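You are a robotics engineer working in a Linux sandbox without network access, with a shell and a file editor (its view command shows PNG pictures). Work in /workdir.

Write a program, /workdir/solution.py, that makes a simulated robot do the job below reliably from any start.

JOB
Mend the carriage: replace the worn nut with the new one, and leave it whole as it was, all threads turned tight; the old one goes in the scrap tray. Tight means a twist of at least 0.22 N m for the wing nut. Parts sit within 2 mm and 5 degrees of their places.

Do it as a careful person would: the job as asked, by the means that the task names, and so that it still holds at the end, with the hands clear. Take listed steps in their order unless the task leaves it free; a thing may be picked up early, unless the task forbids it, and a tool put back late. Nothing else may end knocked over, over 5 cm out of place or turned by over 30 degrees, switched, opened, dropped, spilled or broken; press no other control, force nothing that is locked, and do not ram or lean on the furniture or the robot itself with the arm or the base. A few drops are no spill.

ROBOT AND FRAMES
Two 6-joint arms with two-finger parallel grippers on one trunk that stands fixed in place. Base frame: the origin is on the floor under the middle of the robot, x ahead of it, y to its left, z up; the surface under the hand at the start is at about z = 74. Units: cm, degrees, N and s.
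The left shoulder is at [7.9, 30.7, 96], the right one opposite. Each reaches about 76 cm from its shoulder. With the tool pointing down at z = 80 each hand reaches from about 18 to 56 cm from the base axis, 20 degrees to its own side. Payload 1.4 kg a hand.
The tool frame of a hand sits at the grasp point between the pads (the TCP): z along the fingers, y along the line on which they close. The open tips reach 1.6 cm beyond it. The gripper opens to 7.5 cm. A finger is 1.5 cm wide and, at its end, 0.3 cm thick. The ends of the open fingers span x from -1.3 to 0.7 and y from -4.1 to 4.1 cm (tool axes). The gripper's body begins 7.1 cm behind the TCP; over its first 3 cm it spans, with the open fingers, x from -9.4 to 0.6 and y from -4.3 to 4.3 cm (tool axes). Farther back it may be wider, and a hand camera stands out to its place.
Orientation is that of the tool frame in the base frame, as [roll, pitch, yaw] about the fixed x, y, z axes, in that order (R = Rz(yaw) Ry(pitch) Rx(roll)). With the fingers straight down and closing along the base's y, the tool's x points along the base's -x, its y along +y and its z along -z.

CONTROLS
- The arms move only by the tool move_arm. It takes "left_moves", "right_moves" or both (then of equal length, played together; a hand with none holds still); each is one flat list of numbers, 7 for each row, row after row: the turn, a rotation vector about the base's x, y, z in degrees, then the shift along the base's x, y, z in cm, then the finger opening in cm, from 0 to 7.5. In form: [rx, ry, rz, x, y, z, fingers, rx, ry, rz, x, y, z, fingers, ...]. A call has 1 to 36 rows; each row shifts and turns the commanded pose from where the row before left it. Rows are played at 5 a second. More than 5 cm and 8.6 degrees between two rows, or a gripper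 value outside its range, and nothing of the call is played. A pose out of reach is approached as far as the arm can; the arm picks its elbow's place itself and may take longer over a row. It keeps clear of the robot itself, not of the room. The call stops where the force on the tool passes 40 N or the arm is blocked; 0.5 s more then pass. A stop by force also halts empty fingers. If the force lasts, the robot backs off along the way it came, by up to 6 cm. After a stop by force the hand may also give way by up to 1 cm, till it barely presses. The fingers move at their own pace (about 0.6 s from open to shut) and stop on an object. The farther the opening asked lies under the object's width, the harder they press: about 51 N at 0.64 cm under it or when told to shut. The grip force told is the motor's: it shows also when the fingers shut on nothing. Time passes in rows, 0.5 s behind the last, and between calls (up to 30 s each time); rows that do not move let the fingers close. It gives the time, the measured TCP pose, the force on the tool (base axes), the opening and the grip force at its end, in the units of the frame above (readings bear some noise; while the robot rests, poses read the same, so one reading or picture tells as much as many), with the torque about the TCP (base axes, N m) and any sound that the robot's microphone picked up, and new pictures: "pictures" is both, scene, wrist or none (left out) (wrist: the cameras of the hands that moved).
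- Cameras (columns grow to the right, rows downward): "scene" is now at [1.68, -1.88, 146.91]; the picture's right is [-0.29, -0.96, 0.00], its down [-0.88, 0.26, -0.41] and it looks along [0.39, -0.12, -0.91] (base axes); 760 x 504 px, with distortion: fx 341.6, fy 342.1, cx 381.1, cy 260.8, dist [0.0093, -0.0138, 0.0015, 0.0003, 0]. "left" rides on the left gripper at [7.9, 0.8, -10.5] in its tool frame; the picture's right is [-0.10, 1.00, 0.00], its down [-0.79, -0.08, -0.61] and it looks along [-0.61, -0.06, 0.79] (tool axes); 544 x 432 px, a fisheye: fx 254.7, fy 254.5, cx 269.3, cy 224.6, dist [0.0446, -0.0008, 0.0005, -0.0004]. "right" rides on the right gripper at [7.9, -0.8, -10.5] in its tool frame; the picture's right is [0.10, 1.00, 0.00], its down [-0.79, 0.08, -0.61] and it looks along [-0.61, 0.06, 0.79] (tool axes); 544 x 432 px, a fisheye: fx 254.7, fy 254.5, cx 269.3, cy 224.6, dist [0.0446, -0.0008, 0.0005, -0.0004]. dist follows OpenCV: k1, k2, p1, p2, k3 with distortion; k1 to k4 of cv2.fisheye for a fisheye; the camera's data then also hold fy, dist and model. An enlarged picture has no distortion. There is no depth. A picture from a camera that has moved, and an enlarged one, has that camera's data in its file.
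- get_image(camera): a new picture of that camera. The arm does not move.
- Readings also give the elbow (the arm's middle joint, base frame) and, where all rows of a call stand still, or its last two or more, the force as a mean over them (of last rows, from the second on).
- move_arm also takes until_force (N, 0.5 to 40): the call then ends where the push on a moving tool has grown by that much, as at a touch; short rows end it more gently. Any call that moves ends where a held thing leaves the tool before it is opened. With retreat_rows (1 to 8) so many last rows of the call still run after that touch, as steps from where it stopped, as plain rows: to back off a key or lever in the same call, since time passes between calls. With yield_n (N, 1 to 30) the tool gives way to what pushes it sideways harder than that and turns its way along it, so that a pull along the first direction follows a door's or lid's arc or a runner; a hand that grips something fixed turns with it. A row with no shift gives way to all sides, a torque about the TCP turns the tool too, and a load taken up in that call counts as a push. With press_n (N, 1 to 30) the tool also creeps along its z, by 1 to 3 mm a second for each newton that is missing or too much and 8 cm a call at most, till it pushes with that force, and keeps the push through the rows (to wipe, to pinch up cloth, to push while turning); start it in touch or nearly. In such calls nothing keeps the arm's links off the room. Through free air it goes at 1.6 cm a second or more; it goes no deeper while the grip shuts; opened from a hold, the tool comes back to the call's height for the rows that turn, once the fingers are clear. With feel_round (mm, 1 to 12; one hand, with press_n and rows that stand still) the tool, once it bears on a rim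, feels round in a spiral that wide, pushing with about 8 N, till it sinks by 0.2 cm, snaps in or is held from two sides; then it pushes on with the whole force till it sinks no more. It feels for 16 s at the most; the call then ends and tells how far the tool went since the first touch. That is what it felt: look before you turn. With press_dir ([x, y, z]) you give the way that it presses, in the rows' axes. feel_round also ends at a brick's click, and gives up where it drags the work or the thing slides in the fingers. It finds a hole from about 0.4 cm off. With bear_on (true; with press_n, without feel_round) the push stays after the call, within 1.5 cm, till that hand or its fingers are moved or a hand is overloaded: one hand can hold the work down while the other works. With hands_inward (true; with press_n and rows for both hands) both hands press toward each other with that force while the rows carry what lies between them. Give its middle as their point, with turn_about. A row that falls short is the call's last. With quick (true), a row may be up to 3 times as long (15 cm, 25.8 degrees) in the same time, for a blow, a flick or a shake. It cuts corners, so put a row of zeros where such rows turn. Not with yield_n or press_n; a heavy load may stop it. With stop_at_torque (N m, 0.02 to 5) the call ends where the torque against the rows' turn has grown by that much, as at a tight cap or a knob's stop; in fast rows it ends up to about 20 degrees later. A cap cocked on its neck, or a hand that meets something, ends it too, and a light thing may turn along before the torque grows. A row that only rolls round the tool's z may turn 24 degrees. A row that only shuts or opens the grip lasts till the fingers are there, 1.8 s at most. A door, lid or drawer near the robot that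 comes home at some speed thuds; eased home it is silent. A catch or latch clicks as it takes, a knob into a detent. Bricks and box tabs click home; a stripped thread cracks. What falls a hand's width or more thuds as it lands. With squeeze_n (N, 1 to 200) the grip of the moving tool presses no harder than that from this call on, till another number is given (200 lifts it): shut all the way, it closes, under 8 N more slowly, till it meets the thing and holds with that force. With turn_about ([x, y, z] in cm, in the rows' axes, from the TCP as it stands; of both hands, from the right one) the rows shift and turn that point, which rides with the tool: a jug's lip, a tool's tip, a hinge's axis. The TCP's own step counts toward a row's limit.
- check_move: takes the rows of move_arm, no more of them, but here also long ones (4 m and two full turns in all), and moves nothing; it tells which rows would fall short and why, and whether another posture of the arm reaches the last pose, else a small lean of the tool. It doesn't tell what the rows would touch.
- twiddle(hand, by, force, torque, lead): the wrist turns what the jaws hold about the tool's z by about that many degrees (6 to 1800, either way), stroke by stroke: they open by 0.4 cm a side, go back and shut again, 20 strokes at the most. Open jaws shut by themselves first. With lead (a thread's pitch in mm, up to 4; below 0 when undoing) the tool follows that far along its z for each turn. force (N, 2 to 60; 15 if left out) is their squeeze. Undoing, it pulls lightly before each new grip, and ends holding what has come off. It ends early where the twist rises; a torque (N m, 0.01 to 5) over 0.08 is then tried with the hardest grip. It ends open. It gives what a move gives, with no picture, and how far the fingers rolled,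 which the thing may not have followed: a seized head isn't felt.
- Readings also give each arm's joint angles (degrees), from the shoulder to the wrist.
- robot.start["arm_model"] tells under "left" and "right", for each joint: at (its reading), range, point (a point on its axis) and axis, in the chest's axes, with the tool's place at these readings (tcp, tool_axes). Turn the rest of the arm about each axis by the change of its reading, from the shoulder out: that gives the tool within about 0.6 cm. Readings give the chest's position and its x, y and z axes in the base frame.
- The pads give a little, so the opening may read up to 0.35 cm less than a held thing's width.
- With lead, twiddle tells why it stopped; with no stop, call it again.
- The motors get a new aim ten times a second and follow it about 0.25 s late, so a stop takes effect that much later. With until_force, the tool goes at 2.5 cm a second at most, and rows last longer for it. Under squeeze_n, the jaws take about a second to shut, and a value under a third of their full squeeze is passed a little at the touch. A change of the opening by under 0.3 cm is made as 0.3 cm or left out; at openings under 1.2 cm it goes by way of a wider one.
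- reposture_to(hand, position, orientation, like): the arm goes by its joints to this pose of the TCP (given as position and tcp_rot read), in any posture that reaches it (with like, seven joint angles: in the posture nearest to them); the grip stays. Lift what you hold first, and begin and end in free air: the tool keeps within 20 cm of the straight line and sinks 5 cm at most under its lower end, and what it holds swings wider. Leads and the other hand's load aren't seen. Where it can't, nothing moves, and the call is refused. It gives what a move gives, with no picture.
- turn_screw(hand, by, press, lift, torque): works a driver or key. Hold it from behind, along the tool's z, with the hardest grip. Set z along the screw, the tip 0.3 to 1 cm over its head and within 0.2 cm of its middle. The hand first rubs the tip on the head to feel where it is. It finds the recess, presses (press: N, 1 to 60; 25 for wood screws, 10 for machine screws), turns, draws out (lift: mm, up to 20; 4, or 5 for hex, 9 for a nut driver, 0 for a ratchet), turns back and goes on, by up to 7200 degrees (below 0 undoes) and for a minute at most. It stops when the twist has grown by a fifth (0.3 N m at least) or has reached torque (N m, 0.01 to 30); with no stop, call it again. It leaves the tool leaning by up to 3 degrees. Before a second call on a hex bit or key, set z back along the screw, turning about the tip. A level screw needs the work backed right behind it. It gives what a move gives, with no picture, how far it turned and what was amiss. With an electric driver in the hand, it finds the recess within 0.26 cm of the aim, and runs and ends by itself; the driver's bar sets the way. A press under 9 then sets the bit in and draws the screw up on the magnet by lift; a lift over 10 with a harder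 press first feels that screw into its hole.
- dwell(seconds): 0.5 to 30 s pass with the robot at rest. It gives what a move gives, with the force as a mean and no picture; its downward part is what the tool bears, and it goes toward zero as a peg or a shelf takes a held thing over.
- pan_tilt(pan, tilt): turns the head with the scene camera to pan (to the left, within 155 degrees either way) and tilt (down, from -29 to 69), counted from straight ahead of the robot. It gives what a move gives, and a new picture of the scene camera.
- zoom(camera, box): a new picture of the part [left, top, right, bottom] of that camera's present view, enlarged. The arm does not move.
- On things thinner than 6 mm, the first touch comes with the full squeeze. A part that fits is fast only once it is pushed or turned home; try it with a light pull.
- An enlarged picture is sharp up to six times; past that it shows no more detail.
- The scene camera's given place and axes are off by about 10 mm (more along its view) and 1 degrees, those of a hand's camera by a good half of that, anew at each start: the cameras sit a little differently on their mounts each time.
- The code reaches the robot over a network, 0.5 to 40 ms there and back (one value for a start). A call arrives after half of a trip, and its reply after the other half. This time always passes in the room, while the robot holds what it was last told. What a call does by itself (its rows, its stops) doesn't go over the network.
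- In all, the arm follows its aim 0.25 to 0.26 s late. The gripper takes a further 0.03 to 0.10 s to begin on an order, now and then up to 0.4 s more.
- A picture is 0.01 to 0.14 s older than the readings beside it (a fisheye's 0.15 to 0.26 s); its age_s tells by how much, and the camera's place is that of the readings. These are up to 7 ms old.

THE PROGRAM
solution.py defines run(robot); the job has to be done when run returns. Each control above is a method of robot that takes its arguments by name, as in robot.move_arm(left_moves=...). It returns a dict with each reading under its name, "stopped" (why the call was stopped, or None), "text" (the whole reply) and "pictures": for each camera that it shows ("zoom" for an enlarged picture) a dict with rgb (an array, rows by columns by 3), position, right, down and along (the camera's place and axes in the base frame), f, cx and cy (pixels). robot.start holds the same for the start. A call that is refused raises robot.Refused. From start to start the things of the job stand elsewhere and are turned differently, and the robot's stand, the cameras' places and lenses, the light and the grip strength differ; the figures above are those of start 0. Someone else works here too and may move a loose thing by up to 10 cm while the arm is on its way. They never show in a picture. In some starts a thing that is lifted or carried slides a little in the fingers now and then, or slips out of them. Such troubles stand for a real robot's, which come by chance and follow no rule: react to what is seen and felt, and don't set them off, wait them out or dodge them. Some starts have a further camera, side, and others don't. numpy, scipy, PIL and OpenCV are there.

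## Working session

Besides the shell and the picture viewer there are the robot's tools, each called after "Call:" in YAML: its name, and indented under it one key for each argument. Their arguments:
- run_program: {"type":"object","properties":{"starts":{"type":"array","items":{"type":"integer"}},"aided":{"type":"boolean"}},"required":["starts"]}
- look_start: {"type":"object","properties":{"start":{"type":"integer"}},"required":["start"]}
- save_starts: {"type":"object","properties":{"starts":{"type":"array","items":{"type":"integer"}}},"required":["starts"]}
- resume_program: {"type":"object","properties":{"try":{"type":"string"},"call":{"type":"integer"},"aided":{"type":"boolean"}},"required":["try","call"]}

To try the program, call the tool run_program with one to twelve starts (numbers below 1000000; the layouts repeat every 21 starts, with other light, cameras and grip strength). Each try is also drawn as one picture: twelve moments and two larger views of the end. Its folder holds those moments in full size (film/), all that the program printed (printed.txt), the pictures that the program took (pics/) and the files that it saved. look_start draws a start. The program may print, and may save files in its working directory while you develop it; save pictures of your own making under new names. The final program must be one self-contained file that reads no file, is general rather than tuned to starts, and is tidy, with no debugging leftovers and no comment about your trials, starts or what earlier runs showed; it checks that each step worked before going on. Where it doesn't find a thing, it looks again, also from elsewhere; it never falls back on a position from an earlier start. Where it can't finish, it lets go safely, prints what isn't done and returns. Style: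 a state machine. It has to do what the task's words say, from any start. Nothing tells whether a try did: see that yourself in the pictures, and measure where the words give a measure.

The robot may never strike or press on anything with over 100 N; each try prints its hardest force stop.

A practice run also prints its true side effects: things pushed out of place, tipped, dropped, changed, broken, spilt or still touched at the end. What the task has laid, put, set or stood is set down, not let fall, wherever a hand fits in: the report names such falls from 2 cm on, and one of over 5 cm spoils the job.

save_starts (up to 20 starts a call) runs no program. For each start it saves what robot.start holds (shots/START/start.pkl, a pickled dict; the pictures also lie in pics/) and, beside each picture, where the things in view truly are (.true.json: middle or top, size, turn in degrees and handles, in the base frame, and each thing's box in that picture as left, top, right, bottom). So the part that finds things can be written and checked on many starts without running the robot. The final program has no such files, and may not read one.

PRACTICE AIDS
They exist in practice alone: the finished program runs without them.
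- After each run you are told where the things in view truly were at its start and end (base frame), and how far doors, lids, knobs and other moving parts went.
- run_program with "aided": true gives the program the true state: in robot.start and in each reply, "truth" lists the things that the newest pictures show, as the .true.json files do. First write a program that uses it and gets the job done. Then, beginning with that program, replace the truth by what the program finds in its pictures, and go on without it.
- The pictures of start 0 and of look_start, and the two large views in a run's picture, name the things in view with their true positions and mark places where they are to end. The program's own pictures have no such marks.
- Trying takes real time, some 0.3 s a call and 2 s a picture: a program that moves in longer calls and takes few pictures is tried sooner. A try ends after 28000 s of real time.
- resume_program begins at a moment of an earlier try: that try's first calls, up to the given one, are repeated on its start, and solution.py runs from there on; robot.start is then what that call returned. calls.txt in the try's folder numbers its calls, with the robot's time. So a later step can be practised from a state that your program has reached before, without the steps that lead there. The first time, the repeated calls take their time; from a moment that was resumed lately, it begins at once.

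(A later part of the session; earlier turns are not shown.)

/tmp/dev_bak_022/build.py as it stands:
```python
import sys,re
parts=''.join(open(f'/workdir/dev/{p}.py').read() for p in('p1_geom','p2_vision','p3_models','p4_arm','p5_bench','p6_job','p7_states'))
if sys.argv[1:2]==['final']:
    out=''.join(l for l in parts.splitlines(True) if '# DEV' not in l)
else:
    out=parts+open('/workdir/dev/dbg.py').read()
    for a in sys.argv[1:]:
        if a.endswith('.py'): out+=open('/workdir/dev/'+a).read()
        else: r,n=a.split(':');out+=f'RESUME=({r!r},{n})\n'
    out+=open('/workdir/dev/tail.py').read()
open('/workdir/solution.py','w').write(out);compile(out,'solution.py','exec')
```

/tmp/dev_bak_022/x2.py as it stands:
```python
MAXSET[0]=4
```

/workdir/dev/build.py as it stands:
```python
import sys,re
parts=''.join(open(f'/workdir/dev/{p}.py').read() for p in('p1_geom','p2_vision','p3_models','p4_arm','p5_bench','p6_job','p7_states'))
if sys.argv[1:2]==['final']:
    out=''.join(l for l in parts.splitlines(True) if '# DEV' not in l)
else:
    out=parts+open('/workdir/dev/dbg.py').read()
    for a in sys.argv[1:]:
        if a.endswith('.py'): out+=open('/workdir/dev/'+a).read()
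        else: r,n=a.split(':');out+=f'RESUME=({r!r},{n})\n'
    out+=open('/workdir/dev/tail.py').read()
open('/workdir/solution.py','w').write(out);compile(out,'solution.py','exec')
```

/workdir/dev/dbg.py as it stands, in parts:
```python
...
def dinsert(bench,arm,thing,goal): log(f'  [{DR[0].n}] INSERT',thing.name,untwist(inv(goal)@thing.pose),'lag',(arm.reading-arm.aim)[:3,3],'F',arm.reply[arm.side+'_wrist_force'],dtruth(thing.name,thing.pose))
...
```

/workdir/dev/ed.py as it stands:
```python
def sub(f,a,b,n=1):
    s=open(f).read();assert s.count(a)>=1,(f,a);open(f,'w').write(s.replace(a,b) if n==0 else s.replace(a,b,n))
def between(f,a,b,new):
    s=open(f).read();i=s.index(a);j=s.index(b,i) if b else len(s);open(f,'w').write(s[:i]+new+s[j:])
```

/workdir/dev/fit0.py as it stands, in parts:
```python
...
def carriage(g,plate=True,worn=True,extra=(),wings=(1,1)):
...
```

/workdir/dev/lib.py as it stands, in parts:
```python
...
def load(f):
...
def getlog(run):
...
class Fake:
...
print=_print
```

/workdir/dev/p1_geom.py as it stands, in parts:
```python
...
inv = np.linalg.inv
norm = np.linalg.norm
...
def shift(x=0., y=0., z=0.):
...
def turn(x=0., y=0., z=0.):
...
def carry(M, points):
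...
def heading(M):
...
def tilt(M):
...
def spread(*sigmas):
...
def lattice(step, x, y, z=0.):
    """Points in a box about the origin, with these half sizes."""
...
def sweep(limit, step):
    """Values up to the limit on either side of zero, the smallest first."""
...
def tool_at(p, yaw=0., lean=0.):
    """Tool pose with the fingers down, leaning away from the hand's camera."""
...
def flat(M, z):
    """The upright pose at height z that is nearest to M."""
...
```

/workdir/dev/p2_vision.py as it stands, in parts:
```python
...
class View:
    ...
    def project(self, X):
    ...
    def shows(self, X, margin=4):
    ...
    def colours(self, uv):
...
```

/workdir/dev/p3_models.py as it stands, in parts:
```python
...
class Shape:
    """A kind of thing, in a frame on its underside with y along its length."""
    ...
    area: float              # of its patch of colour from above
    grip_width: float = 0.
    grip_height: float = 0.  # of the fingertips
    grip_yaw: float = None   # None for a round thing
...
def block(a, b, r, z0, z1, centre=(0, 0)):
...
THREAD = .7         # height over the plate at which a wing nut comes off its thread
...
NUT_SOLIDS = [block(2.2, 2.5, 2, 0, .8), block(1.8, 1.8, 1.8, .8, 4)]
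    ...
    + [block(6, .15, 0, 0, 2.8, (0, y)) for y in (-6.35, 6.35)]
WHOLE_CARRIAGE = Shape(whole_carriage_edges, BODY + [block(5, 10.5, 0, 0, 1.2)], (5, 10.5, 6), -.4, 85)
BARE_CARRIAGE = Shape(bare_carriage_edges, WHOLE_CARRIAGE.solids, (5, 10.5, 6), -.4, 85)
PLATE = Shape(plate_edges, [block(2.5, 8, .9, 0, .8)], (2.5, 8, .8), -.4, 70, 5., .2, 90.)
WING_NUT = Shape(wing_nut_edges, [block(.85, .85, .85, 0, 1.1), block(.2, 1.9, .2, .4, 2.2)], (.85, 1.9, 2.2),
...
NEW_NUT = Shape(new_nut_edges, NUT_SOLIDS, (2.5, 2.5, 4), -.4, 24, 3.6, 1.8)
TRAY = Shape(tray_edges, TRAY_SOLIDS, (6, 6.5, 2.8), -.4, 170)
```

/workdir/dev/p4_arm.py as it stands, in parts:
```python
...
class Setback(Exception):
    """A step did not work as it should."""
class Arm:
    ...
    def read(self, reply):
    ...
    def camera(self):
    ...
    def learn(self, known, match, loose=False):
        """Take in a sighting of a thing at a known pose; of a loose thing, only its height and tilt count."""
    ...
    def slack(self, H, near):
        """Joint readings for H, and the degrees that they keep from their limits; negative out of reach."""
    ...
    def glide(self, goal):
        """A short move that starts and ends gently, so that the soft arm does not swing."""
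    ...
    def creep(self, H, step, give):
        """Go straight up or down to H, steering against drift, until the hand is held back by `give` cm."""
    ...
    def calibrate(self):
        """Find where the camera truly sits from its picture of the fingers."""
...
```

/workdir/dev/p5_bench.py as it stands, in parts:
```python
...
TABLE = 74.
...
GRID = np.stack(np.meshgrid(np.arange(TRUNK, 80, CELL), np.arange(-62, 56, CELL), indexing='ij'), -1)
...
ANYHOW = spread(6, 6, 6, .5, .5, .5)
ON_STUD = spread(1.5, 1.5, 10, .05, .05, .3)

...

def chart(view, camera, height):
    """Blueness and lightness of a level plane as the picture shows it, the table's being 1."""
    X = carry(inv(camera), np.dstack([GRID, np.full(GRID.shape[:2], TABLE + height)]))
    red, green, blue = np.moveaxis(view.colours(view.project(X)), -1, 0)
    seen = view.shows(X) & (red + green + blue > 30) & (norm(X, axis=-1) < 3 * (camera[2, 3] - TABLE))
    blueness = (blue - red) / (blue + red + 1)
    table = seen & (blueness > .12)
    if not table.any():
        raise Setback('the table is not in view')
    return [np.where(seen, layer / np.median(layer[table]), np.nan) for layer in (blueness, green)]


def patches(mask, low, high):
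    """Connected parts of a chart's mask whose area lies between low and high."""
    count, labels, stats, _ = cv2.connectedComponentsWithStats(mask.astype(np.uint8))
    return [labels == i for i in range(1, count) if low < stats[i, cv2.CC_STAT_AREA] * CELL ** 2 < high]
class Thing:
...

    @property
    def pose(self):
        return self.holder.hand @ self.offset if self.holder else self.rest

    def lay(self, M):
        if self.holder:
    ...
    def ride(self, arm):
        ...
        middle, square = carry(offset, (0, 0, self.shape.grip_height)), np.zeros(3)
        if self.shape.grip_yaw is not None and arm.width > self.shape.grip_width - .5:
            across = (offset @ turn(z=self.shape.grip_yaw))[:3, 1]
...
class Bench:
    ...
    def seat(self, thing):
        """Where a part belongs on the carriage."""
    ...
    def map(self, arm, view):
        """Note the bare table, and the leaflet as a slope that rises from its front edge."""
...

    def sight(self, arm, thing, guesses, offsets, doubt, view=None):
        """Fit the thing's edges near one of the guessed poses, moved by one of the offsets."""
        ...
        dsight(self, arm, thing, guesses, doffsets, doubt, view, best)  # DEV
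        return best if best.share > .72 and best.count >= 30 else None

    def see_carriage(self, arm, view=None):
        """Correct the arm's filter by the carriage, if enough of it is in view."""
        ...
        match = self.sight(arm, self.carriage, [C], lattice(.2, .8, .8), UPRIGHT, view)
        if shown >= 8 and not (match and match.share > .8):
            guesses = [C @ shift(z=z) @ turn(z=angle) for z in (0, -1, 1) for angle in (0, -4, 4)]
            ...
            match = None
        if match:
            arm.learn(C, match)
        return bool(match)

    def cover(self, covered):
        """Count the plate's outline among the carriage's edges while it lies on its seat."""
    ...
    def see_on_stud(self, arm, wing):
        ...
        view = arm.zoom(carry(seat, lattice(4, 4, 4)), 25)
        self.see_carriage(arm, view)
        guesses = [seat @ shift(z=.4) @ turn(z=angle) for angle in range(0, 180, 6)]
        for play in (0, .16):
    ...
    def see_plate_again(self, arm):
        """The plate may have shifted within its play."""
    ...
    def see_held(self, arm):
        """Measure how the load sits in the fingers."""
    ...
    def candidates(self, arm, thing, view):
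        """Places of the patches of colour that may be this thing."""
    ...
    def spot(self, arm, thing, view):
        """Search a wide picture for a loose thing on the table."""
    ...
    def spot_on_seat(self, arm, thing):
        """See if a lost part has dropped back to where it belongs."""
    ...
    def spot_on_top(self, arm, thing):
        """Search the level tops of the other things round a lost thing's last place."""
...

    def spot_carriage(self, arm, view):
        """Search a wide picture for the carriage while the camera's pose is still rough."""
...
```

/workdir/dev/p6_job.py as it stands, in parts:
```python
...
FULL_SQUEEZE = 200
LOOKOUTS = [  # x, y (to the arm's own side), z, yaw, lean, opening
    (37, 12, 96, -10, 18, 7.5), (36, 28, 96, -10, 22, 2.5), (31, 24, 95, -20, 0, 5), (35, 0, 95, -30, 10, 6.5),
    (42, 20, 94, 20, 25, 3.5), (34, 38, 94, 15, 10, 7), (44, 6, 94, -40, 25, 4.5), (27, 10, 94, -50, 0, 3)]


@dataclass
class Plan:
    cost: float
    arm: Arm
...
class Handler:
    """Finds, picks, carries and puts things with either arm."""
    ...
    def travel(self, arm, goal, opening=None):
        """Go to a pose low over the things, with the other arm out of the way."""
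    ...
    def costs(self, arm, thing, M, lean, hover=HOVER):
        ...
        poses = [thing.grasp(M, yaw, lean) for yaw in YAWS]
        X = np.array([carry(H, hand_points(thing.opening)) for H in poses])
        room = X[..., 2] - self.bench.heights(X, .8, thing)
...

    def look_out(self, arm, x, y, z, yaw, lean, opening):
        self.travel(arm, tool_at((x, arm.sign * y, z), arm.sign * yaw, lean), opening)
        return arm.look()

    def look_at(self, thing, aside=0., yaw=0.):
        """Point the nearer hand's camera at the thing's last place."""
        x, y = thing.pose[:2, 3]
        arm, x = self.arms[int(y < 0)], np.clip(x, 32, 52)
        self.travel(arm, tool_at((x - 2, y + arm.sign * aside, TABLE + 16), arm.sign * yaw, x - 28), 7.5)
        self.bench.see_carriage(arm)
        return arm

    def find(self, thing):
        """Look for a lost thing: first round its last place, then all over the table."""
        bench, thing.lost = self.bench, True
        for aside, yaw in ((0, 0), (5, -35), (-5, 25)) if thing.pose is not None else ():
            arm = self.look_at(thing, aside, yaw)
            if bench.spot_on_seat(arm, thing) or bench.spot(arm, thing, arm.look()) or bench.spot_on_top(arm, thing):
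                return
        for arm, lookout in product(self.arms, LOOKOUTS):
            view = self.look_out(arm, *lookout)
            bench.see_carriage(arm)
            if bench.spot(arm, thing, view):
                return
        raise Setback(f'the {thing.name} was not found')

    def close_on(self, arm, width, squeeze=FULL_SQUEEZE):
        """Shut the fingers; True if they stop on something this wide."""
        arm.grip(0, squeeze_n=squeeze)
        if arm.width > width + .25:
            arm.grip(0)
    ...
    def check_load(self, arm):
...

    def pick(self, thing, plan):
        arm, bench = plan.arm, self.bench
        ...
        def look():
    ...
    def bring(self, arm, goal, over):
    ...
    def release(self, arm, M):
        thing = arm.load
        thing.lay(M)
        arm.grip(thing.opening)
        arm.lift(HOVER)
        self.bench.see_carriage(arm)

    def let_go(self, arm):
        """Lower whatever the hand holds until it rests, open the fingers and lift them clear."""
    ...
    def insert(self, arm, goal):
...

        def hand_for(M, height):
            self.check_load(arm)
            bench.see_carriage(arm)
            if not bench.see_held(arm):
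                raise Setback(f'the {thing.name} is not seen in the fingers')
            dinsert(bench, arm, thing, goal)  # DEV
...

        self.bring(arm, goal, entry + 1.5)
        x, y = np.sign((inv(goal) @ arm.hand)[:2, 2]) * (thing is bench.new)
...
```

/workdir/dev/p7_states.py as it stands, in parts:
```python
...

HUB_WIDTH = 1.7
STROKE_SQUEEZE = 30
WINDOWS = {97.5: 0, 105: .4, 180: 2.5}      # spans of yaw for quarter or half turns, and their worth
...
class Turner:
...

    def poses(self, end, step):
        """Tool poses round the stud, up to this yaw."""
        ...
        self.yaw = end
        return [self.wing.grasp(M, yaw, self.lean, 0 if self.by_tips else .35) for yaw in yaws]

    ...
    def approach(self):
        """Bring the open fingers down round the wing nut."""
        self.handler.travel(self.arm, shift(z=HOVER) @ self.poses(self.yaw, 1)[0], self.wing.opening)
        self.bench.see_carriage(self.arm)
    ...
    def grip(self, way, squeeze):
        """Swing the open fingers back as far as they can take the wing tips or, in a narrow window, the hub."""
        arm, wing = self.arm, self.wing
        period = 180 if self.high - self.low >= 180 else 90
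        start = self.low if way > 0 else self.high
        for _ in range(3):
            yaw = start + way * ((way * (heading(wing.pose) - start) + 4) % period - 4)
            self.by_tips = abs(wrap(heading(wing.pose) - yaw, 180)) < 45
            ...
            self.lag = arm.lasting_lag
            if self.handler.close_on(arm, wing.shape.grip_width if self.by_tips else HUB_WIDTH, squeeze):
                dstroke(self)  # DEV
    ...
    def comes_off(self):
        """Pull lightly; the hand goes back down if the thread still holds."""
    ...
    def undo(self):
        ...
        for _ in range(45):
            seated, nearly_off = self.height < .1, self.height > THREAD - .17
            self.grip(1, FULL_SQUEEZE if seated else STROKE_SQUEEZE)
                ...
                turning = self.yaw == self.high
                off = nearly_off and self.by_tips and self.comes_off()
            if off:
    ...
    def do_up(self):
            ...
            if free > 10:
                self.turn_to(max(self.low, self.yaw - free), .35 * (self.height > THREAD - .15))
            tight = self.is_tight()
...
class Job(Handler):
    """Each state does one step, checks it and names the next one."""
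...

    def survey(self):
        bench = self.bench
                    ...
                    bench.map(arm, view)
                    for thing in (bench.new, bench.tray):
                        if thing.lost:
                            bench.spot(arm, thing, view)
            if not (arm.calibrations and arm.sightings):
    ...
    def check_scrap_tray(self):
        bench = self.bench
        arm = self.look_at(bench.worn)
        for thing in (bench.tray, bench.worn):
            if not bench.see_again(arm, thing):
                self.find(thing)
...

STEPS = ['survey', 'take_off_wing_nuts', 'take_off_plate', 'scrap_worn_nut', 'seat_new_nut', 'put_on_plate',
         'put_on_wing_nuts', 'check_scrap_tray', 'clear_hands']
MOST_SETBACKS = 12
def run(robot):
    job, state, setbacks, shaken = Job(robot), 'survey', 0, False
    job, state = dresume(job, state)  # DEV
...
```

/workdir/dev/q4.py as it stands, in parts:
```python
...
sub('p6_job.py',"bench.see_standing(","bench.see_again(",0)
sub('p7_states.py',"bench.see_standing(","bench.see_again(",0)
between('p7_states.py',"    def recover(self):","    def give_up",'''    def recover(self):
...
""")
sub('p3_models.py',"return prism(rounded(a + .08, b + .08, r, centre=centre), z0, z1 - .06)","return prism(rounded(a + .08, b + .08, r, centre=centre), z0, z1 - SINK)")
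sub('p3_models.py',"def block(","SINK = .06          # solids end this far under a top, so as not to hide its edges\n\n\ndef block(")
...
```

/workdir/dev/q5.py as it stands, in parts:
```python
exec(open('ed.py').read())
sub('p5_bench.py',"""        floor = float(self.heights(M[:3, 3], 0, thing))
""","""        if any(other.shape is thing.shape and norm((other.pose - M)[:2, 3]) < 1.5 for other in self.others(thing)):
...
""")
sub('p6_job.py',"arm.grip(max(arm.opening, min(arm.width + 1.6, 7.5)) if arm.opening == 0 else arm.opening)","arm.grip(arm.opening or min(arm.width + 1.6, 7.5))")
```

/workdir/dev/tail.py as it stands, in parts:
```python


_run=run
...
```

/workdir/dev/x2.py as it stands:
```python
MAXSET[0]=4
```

View /workdir/pics/m.png

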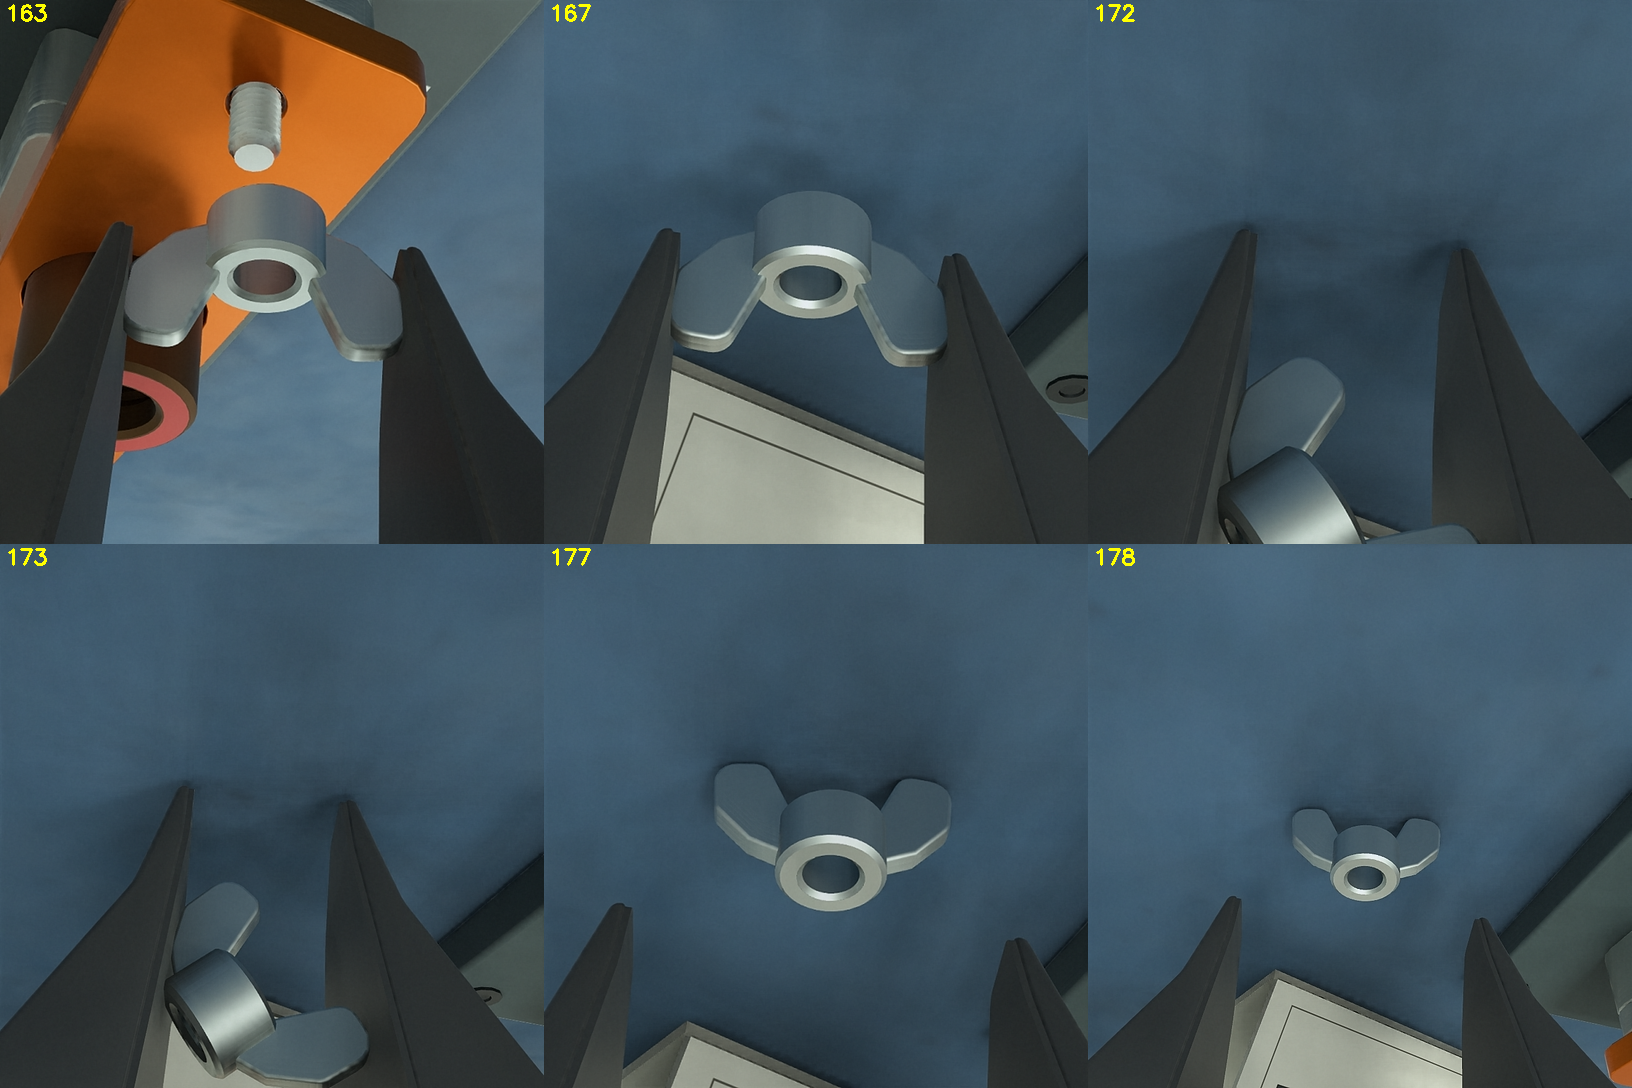

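```bash
cd /workdir/dev && mkdir -p bak/030 && cp p*.py bak/030/ && cat > q6.py <<'E'
exec(open('ed.py').read())
# ---- colours
between('p5_bench.py','def chart(','def patches(','''def chart(view, camera, height):
    """Blueness and lightness of a level plane in the picture; the table's are 1, and white has no blueness."""
    X = carry(inv(camera), np.dstack([GRID, np.full(GRID.shape[:2], TABLE + height)]))
    red, green, blue = np.moveaxis(view.colours(view.project(X)), -1, 0)
    seen = view.shows(X) & (red + green + blue > 30) & (norm(X, axis=-1) < 3 * (camera[2, 3] - TABLE))
    blueness = 2 * np.log((blue + 1) / (red + 1))
    table = seen & (blueness > .3)
    if not table.any():
        raise Setback('the table is not in view')
    table &= blueness > np.percentile(blueness[table], 80) - .4
    return [np.where(seen, layer, np.nan)
            for layer in (1 + blueness - np.median(blueness[table]), green / np.median(green[table]))]


''')
sub('p3_models.py',"-.4, 85)","-.6, 85)",0)
sub('p3_models.py',"-.4, 170)","-.6, 170)")
between('p3_models.py',"PLATE = Shape(","TRAY = Shape(",'''PLATE = Shape(plate_edges, [block(2.5, 8, .9, 0, .8)], (2.5, 8, .8), -.6, 70, 6.6, 5., .2, 90.)
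WING_NUT = Shape(wing_nut_edges, [block(.85, .85, .85, 0, 1.1), block(.2, 1.9, .2, .4, 2.2)], (.85, 1.9, 2.2),
                 .65, 4, 5.4, 1.7, .3, 90.)
WORN_NUT = Shape(worn_nut_edges, NUT_SOLIDS, (2.5, 2.5, 4), -.3, 24, 5.2, 3.6, 1.8)
NEW_NUT = Shape(new_nut_edges, NUT_SOLIDS, (2.5, 2.5, 4), -.6, 24, 5.2, 3.6, 1.8)
''')
sub('p3_models.py',"    grip_width: float = 0.\n","    opening: float = 0.      # of the fingers round it\n    grip_width: float = 0.\n")
sub('p5_bench.py','''
    @property
    def opening(self):
        return self.shape.grip_width + 1.6
''','')
sub('p6_job.py','thing.opening','thing.shape.opening',0)
sub('p7_states.py','wing.opening','wing.shape.opening',0)
sub('p5_bench.py'," and arm.width > self.shape.grip_width - .5","")
# ---- carriage search
sub('p5_bench.py',"ON_STUD =","ROUGH = spread(4, 4, 5, 3, 3, 3)\nON_STUD =")
sub('p5_bench.py',"def sight(self, arm, thing, guesses, offsets, doubt, view=None):","def sight(self, arm, thing, guesses, offsets, doubt, view=None, least=.72):")
sub('p5_bench.py',"best.share > .72 and","best.share > least and")
between('p5_bench.py',"        if shown >= 8 and not (match","        if match:\n            arm.learn(C, match)",'''        if not (match and norm((arm.camera @ match.M - C)[:3, 3]) < (1.5 if match.share > .85 else .5)):
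            guesses = [C @ turn(z=angle) for angle in sweep(4, 4)]
            match = shown >= 8 and self.search_carriage(arm, guesses, lattice(.4, 3.2, 3.2, 2.4))
''')
sub('p5_bench.py',"    def cover(self","""    def search_carriage(self, arm, guesses, offsets):
        \"\"\"A rough match, which a closer picture has to bear out.\"\"\"
        rough = self.sight(arm, self.carriage, guesses, offsets, ROUGH, least=.45)
        if rough:
            guesses = [arm.camera @ pose(stretch * rough.M[:3, 3]) @ rough.M for stretch in sweep(.12, .03)]
            match = self.sight(arm, self.carriage, guesses, lattice(.2, .8, .8, .4), ROUGH, least=.83)
            if match and match.count > 80 and tilt(arm.camera @ match.M) < 12:
                return match
        return None

    def cover(self""")
between('p5_bench.py',"    def spot_carriage(",None,'''    def spot_carriage(self, arm):
        """Search a wide picture for the carriage while the camera's pose is still rough."""
        eye = arm.camera[:3, 3]
        for place in self.candidates(arm, self.carriage, arm.look()):
            guesses = [pose(place + stretch * (place - eye)) @ turn(z=angle)
                       for stretch in sweep(.14, .07) for angle in range(-90, 90, 6)]
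            match = self.search_carriage(arm, guesses, lattice(.6, 4.2, 4.2))
            if match:
                if self.carriage.lost:
                    self.carriage.lay(flat(arm.camera @ match.M, TABLE))
                    for part in (self.plate, self.worn, *self.wings):
                        part.lay(self.seat(part))
                flip = round(heading(inv(self.carriage.pose) @ arm.camera @ match.M) / 180) * 180
                arm.learn(self.carriage.pose @ turn(z=flip), match)
                return
''')
sub('p5_bench.py',"        self.see_carriage(arm, view)\n","        if not self.see_carriage(arm, view):\n            self.see_plate_again(arm)\n")
between('p6_job.py',"    def look_out(","    def close_on(",'''    def look_out(self, arm, x, y, z, yaw, lean, opening):
        self.travel(arm, tool_at((x, arm.sign * y, z), arm.sign * yaw, lean), opening)

    def look_at(self, thing, yaw=0., opening=7.5, arm=None):
        """Point a hand's camera, by default the nearer one's, at the thing's last place."""
        x, y = thing.pose[:2, 3]
        arm = arm or self.arms[int(y < 0)]
        shoulder = arm.chain.points[0, :2]
        offset = np.array([np.clip(x, 32, 54), y]) - shoulder
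        reach, ahead = np.clip(norm(offset) - 2, 26, 54), np.degrees(np.arctan2(offset[1], offset[0]))
        place = shoulder + offset * reach / norm(offset)
        self.travel(arm, tool_at((*place, TABLE + 16), ahead + arm.sign * yaw, reach - 26), opening)
        return arm

    def find(self, thing):
        """Look for a lost thing: first round its last place, then all over the table."""
        bench, thing.lost = self.bench, True
        for vantage in VANTAGES[:3] if thing.pose is not None else ():
            arm = self.look_at(thing, *vantage)
            bench.see_carriage(arm)
            if bench.spot_on_seat(arm, thing) or bench.spot(arm, thing, arm.look()) or bench.spot_on_top(arm, thing):
                return
        for arm, lookout in product(self.arms, LOOKOUTS):
            self.look_out(arm, *lookout)
            bench.see_carriage(arm)
            if bench.spot(arm, thing, arm.look()):
                return
        raise Setback(f'the {thing.name} was not found')

''')
between('p6_job.py',"LOOKOUTS = [","\n\n@dataclass",'''LOOKOUTS = [  # x, y (to the arm's own side), z, yaw, lean, opening
    (37, 12, 96, -10, 18, 7.5), (36, 28, 96, -10, 22, 2.5), (31, 24, 95, -20, 0, 5), (35, 0, 95, -30, 10, 6.5),
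    (42, 20, 94, 20, 25, 3.5), (34, 38, 94, 15, 10, 7), (44, 6, 94, -40, 25, 4.5), (27, 10, 94, -50, 0, 3)]
VANTAGES = [(0, 7.5), (35, 3.5), (-25, 6), (18, 2.5), (-12, 5), (45, 7)]   # yaw to the arm's own side, opening
''')
between('p7_states.py',"    def survey(self):","        for thing in (bench.new, bench.tray):\n            if thing.lost:\n                self.find",'''    def find_carriage(self):
        for arm, lookout in product(self.arms, LOOKOUTS):
            self.look_out(arm, *lookout)
            arm.calibrate()
            self.bench.spot_carriage(arm)
            if not self.bench.carriage.lost:
                return 'calibrate_arms'
        raise Setback('the carriage was not found')

    def calibrate_arms(self):
        bench = self.bench
        for arm in self.arms:
            for count, vantage in enumerate(VANTAGES):
                self.look_at(bench.carriage, *vantage, arm)
                arm.calibrate()
                if not (arm.sightings and bench.see_carriage(arm)):
                    bench.spot_carriage(arm)
                if count and min(arm.calibrations, arm.sightings) >= 2:
                    break
            else:
                raise Setback(f'the {arm.side} camera does not make out its fingers and the carriage')
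        return 'survey_table'

    def survey_table(self):
        bench = self.bench
        for arm, lookout in product(self.arms[::-1], LOOKOUTS[:3]):
            self.look_out(arm, *lookout)
            bench.see_carriage(arm)
            view = arm.look()
            bench.map(arm, view)
            for thing in (bench.new, bench.tray):
                if thing.lost:
                    bench.spot(arm, thing, view)
''')
sub('p7_states.py',"        arm = self.look_at(bench.worn)\n","        arm = self.look_at(bench.worn)\n        bench.see_carriage(arm)\n")
sub('p7_states.py',"""STEPS = ['survey', 'take_off_wing_nuts', 'take_off_plate', 'scrap_worn_nut', 'seat_new_nut', 'put_on_plate',
         'put_on_wing_nuts',""","""STEPS = ['find_carriage', 'calibrate_arms', 'survey_table', 'take_off_wing_nuts', 'take_off_plate', 'scrap_worn_nut',
         'seat_new_nut', 'put_on_plate', 'put_on_wing_nuts',""")
sub('p7_states.py',"Job(robot), 'survey',","Job(robot), STEPS[0],")
# ---- hub grip
sub('p7_states.py',"HUB_WIDTH = 1.7\n","WING_SPAN = 3.8\n")
sub('p7_states.py',"0 if self.by_tips else .35) for","-.35 * self.by_tips) for")
sub('p7_states.py','''    def poses(self, end, step):''','''    @property
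    def nearly_off(self):
        return self.height > THREAD - .17

    def poses(self, end, step):''')
sub('p7_states.py','''        """Swing the open fingers back as far as they can take the wing tips or, in a narrow window, the hub."""
        arm, wing = self.arm, self.wing
        period = 180 if self.high - self.low >= 180 else 90
''','''        """Swing the open fingers back and take the wing tips or, where they must hold a loose nut steady, the hub.

        In a narrow window the two grips take turns.
        """
        arm, wing = self.arm, self.wing
        period, phase = 180 if self.high - self.low >= 180 else 90, 90 * self.nearly_off
''')
sub('p7_states.py',"(way * (heading(wing.pose) - start) + 4)","(way * (heading(wing.pose) + phase - start) + 4)")
sub('p7_states.py',"wing.shape.grip_width if self.by_tips else HUB_WIDTH","WING_SPAN if self.by_tips else wing.shape.grip_width")
sub('p7_states.py',"self.height < .1, self.height > THREAD - .17","self.height < .1, self.nearly_off")
sub('p7_states.py',"nearly_off and self.by_tips and self.comes_off()","nearly_off and not self.by_tips and self.comes_off()")
sub('p7_states.py',".35 * (self.height > THREAD - .15)",".35 * self.nearly_off")
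# ---- set_down checks
sub('p6_job.py','''        thing = arm.load
        self.bench.see_held(arm)
        H = goal @ inv(thing.offset)
        arm.glide(shift(z=.3) @ H)
        arm.creep(shift(z=-.3) @ H, .4, .7)
        self.bench.see_held(arm)
''','''        thing = arm.load
        arm.glide(shift(z=.3) @ self.hand_for(arm, goal))
        arm.creep(shift(z=-.3) @ self.hand_for(arm, goal), .4, .7)
        self.check_load(arm)
        self.bench.see_held(arm)
''')
sub('p6_job.py','''    def pick(self, thing, plan):''','''    def hand_for(self, arm, M):
        """The hand's pose that brings the load, as it now sits in the fingers, to M."""
        self.check_load(arm)
        if not self.bench.see_held(arm):
            raise Setback(f'the {arm.load.name} is not seen in the fingers')
        dinsert(self.bench, arm, arm.load, M)  # DEV
        return M @ inv(arm.load.offset)

    def pick(self, thing, plan):''')
between('p6_job.py',"        def hand_for(M, height):","        self.bring(arm, goal, entry + 1.5)",'''        def hand_for(M, height):
            bench.see_carriage(arm)
            return shift(z=height) @ self.hand_for(arm, M)

''')
E
python3 q6.py && cat > t13.py <<'E'
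exec(open('lib.py').read())
log=getlog('030_start106');H=Handler(Fake(log));b=H.bench
goals=[];H.travel=lambda arm,goal,opening=None: goals.append(goal)
for arm in H.arms:
  for p in [(48.5,-8),(48.5,2),(53.5,17),(53.5,7),(28,0),(25,arm.sign*30),(63,arm.sign*35),(51,arm.sign*44),(62,0),(40,arm.sign*52)]:
    b.new.lay(pose((*p,74)));out=[]
    for v in VANTAGES:
        H.look_at(b.new,*v,arm);out.append(round(float(arm.slack(goals[-1],arm.chain.home)[1]),1))
    print(arm.side,p,goals[-1][:3,3],out)
E
python3 t13.py
```

```text
left (48.5, -8) [46.26 -5.99 90.  ] [30.3, 21.3, 25.9, 28.0, 29.3, 14.3]
left (48.5, 2) [46.83  3.1  90.  ] [40.9, 34.6, 37.7, 39.2, 40.2, 30.5]
left (53.5, 17) [51.57 17.53 90.  ] [40.5, 35.0, 37.7, 39.0, 39.9, 31.4]
left (53.5, 7) [51.7   7.87 90.  ] [39.0, 33.2, 36.1, 37.5, 38.4, 29.1]
left (28, 0) [30.69  1.51 90.  ] [36.7, 34.5, 35.6, 36.1, 36.4, 33.2]
left (25, 30) [32. 30. 90.] [30.2, 30.5, 30.4, 30.3, 30.3, 30.6]
left (63, 35) [52.01 34.79 90.  ] [40.2, 35.1, 37.6, 38.9, 39.6, 31.8]
left (51, 44) [49.09 43.41 90.  ] [39.9, 35.2, 37.5, 38.6, 39.3, 32.2]
left (62, 0) [51.79  1.38 90.  ] [30.2, 21.3, 25.9, 28.0, 29.3, 14.3]
left (40, 52) [38.32 50.91 90.  ] [37.1, 34.7, 35.8, 36.4, 36.8, 33.2]
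right (48.5, -8) [46.72 -8.92 90.  ] [40.1, 35.1, 37.5, 38.8, 39.5, 32.0]
right (48.5, 2) [46.9  0.8 90. ] [37.9, 31.7, 34.8, 36.3, 37.2, 27.4]
right (53.5, 17) [44.39  7.98 90.  ] [30.2, 21.2, 25.8, 27.9, 29.2, 14.2]
right (53.5, 7) [48.6   3.18 90.  ] [30.2, 21.2, 25.8, 27.9, 29.2, 14.2]
right (28, 0) [30.69 -1.51 90.  ] [36.7, 34.5, 35.6, 36.1, 36.4, 33.2]
right (25, -30) [ 32. -30.  90.] [30.2, 30.5, 30.4, 30.3, 30.3, 30.6]
right (63, -35) [ 52.01 -34.79  90.  ] [40.2, 35.1, 37.6, 38.8, 39.6, 31.8]
right (51, -44) [ 49.09 -43.41  90.  ] [39.9, 35.2, 37.5, 38.6, 39.3, 32.2]
right (62, 0) [51.79 -1.38 90.  ] [30.2, 21.2, 25.8, 27.9, 29.2, 14.2]
right (40, -52) [ 38.32 -50.91  90.  ] [37.1, 34.7, 35.8, 36.4, 36.8, 33.2]
```

```bash
cd /workdir/dev && python3 build.py x2.py
```

```text
(no output)
```

Call:
run_program:
  starts: [106,114,121,122,126,135,137,141]
  aided: true

```text
start 106: the program ran to its end; ended at 1720 s after 1369 calls; force stops 0; side effects: none; picture: runs/031_start106/film.png
truly, at the start (base frame, cm): new nut middle [50.1, 30.9, 76.0], turned -16.0 degrees; keeper plate middle [48.5, -8.0, 78.4], turned -90.0 degrees; wing nut middle [48.5, -1.6, 79.9], turned -90.0 degrees; wing nut middle [48.5, -14.4, 79.9], turned -90.0 degrees; worn nut middle [48.5, -8.0, 79.2], turned -90.0 degrees; scrap tray top [51.0, -44.0, 74.4], turned -93.0 degrees; scrap tray middle [51.0, -44.0, 75.4], turned -93.0 degrees; leaflet middle [72.0, -8.3, 87.3], turned -110.0 degrees
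truly, at the end (base frame, cm): new nut middle [48.5, -8.0, 79.2], turned -90.0 degrees; keeper plate middle [48.5, -8.0, 78.4], turned -90.0 degrees; wing nut middle [48.5, -1.6, 79.9], turned -1.0 degrees; wing nut middle [48.5, -14.4, 79.9], turned 159.0 degrees; worn nut middle [51.4, -44.0, 76.4], turned -139.0 degrees; scrap tray top [51.0, -44.0, 74.4], turned -93.0 degrees; scrap tray middle [51.0, -44.0, 75.4], turned -93.0 degrees

start 114: the program ran to its end; ended at 1324 s after 1107 calls; force stops 0; side effects: none; picture: runs/031_start114/film.png
truly, at the start (base frame, cm): new nut middle [40.8, 19.6, 76.0], turned 40.0 degrees; keeper plate middle [53.5, 17.0, 78.4], turned -90.0 degrees; wing nut middle [53.5, 23.4, 79.9], turned -90.0 degrees; wing nut middle [53.5, 10.6, 79.9], turned -90.0 degrees; worn nut middle [53.5, 17.0, 79.2], turned -90.0 degrees; scrap tray top [56.0, -19.0, 74.4], turned -93.0 degrees; scrap tray middle [56.0, -19.0, 75.4], turned -93.0 degrees
truly, at the end (base frame, cm): new nut middle [53.5, 17.0, 79.2], turned 90.0 degrees; keeper plate middle [53.5, 17.0, 78.4], turned -90.0 degrees; wing nut middle [52.8, 34.9, 74.7], turned 25.0 degrees; wing nut middle [53.5, 10.6, 79.9], turned -55.0 degrees; worn nut middle [56.4, -18.7, 76.4], turned -127.0 degrees; scrap tray top [56.0, -19.0, 74.4], turned -93.0 degrees; scrap tray middle [56.0, -19.0, 75.4], turned -93.0 degrees
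put_on_wing_nuts: the wing nut is not seen in the fingers
  at call 800
recover: the wing nut did not come up with the hand
put_on_wing_nuts: the wing nut was not found
  at call 908
put_on_wing_nuts: the wing nut was not found
  at call 1008
put_on_wing_nuts: the wing nut was not found
  at call 1107
STOPPED

start 121: the program ran to its end; ended at 1322 s after 973 calls; force stops 0; side effects: none; picture: runs/031_start121/film.png
truly, at the start (base frame, cm): new nut middle [41.7, 32.1, 76.0], turned -178.0 degrees; keeper plate middle [48.5, 12.0, 78.4], turned -90.0 degrees; wing nut middle [48.5, 18.4, 79.9], turned -90.0 degrees; wing nut middle [48.5, 5.6, 79.9], turned -90.0 degrees; worn nut middle [48.5, 12.0, 79.2], turned -90.0 degrees; scrap tray top [51.0, -24.0, 74.4], turned -93.0 degrees; scrap tray middle [51.0, -24.0, 75.4], turned -93.0 degrees
truly, at the end (base frame, cm): new nut middle [48.4, 12.1, 79.2], turned 90.0 degrees; keeper plate middle [48.4, 12.1, 78.4], turned -90.0 degrees; wing nut middle [48.5, 18.4, 79.9], turned -46.0 degrees; wing nut middle [48.5, 5.6, 79.9], turned -63.0 degrees; worn nut middle [52.0, -24.0, 76.4], turned -119.0 degrees; scrap tray top [51.0, -24.0, 74.4], turned -93.0 degrees; scrap tray middle [51.0, -24.0, 75.4], turned -93.0 degrees
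take_off_wing_nuts: the wing nut is not seen in the fingers
  at call 334
recover: the wing nut did not come up with the hand

start 122: the program ran to its end; ended at 1590 s after 1194 calls; force stops 0; side effects: none; picture: runs/031_start122/film.png
truly, at the start (base frame, cm): new nut middle [53.1, 32.8, 76.0], turned 135.0 degrees; keeper plate middle [53.5, 12.0, 78.4], turned -90.0 degrees; wing nut middle [53.5, 18.4, 79.9], turned -90.0 degrees; wing nut middle [53.5, 5.6, 79.9], turned -90.0 degrees; worn nut middle [53.5, 12.0, 79.2], turned -90.0 degrees; scrap tray top [56.0, -24.0, 74.4], turned -93.0 degrees; scrap tray middle [56.0, -24.0, 75.4], turned -93.0 degrees; leaflet middle [74.1, 12.6, 87.3], turned -78.0 degrees
truly, at the end (base frame, cm): new nut middle [53.5, 12.1, 79.2], turned 90.0 degrees; keeper plate middle [53.4, 12.1, 78.4], turned -90.0 degrees; wing nut middle [53.5, 18.4, 79.9], turned -49.0 degrees; wing nut middle [53.5, 5.6, 79.9], turned -62.0 degrees; worn nut middle [56.6, -23.9, 76.4], turned -124.0 degrees; scrap tray top [56.0, -24.0, 74.4], turned -93.0 degrees; scrap tray middle [56.0, -24.0, 75.4], turned -93.0 degrees
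take_off_wing_nuts: the wing nut is not seen in the fingers
  at call 415
recover: the wing nut did not come up with the hand
seat_new_nut: the new nut is not where it was
  at call 569

start 126: the program ran to its end; ended at 1295 s after 967 calls; force stops 0; side effects: none; picture: runs/031_start126/film.png
truly, at the start (base frame, cm): new nut middle [62.6, -0.2, 76.0], turned -75.0 degrees; keeper plate middle [48.5, -8.0, 78.4], turned -90.0 degrees; wing nut middle [48.5, -1.6, 79.9], turned -90.0 degrees; wing nut middle [48.5, -14.4, 79.9], turned -90.0 degrees; worn nut middle [48.5, -8.0, 79.2], turned -90.0 degrees; scrap tray top [51.0, -44.0, 74.4], turned -93.0 degrees; scrap tray middle [51.0, -44.0, 75.4], turned -93.0 degrees
truly, at the end (base frame, cm): new nut middle [48.5, -7.9, 79.2], turned -91.0 degrees; keeper plate middle [48.5, -8.0, 78.4], turned -90.0 degrees; wing nut middle [48.5, -1.6, 79.9], turned -178.0 degrees; wing nut middle [48.5, -14.4, 79.9], turned 160.0 degrees; worn nut middle [51.5, -44.1, 76.4], turned -130.0 degrees; scrap tray top [51.0, -44.0, 74.4], turned -93.0 degrees; scrap tray middle [51.0, -44.0, 75.4], turned -93.0 degrees
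seat_new_nut: the new nut is not seen in the fingers
  at call 439
recover: the new nut did not come up with the hand

start 135: the program ran to its end; ended at 1291 s after 941 calls; force stops 0; side effects: none; picture: runs/031_start135/film.png
truly, at the start (base frame, cm): new nut middle [40.8, 19.6, 76.0], turned 40.0 degrees; keeper plate middle [53.5, 17.0, 78.4], turned -90.0 degrees; wing nut middle [53.5, 23.4, 79.9], turned -90.0 degrees; wing nut middle [53.5, 10.6, 79.9], turned -90.0 degrees; worn nut middle [53.5, 17.0, 79.2], turned -90.0 degrees; scrap tray top [56.0, -19.0, 74.4], turned -93.0 degrees; scrap tray middle [56.0, -19.0, 75.4], turned -93.0 degrees
truly, at the end (base frame, cm): new nut middle [53.4, 17.1, 79.2], turned 90.0 degrees; keeper plate middle [53.5, 17.0, 78.4], turned -90.0 degrees; wing nut middle [53.5, 23.4, 79.9], turned -42.0 degrees; wing nut middle [53.5, 10.6, 79.9], turned -56.0 degrees; worn nut middle [56.3, -18.9, 76.4], turned -134.0 degrees; scrap tray top [56.0, -19.0, 74.4], turned -93.0 degrees; scrap tray middle [56.0, -19.0, 75.4], turned -93.0 degrees
take_off_plate: the left arm was stopped: stopped in row 10 (left hand): the held thing left the tool; the commanded pose is now the measured one
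  at call 378
recover: the keeper plate slipped out of the fingers

start 137: the program ran to its end; ended at 1659 s after 1269 calls; force stops 0; side effects: none; picture: runs/031_start137/film.png
truly, at the start (base frame, cm): new nut middle [34.2, 20.6, 76.0], turned 153.0 degrees; keeper plate middle [53.5, 17.0, 78.4], turned -90.0 degrees; wing nut middle [53.5, 23.4, 79.9], turned -90.0 degrees; wing nut middle [53.5, 10.6, 79.9], turned -90.0 degrees; worn nut middle [53.5, 17.0, 79.2], turned -90.0 degrees; scrap tray top [56.0, -19.0, 74.4], turned -93.0 degrees; scrap tray middle [56.0, -19.0, 75.4], turned -93.0 degrees
truly, at the end (base frame, cm): new nut middle [53.5, 17.0, 79.2], turned 90.0 degrees; keeper plate middle [53.5, 17.0, 78.4], turned -90.0 degrees; wing nut middle [53.5, 23.4, 79.9], turned -42.0 degrees; wing nut middle [53.5, 10.6, 79.9], turned -56.0 degrees; worn nut middle [56.4, -19.0, 76.4], turned -134.0 degrees; scrap tray top [56.0, -19.0, 74.4], turned -93.0 degrees; scrap tray middle [56.0, -19.0, 75.4], turned -93.0 degrees
seat_new_nut: the left arm was stopped: out of reach
  at call 667

start 141: the program ran to its end; ended at 1475 s after 1079 calls; force stops 0; side effects: none; picture: runs/031_start141/film.png
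truly, at the start (base frame, cm): new nut middle [39.9, 21.7, 76.0], turned 148.0 degrees; keeper plate middle [53.5, 7.0, 78.4], turned -90.0 degrees; wing nut middle [53.5, 13.4, 79.9], turned -90.0 degrees; wing nut middle [53.5, 0.6, 79.9], turned -90.0 degrees; worn nut middle [53.5, 7.0, 79.2], turned -90.0 degrees; scrap tray top [56.0, -29.0, 74.4], turned -93.0 degrees; scrap tray middle [56.0, -29.0, 75.4], turned -93.0 degrees
truly, at the end (base frame, cm): new nut middle [53.5, 7.0, 79.2], turned 90.0 degrees; keeper plate middle [53.4, 7.0, 78.4], turned -90.0 degrees; wing nut middle [53.5, 13.4, 79.9], turned -45.0 degrees; wing nut middle [53.5, 0.6, 79.9], turned 13.0 degrees; worn nut middle [57.0, -29.1, 76.4], turned -128.0 degrees; scrap tray top [56.0, -29.0, 74.4], turned -93.0 degrees; scrap tray middle [56.0, -29.0, 75.4], turned -93.0 degrees
```

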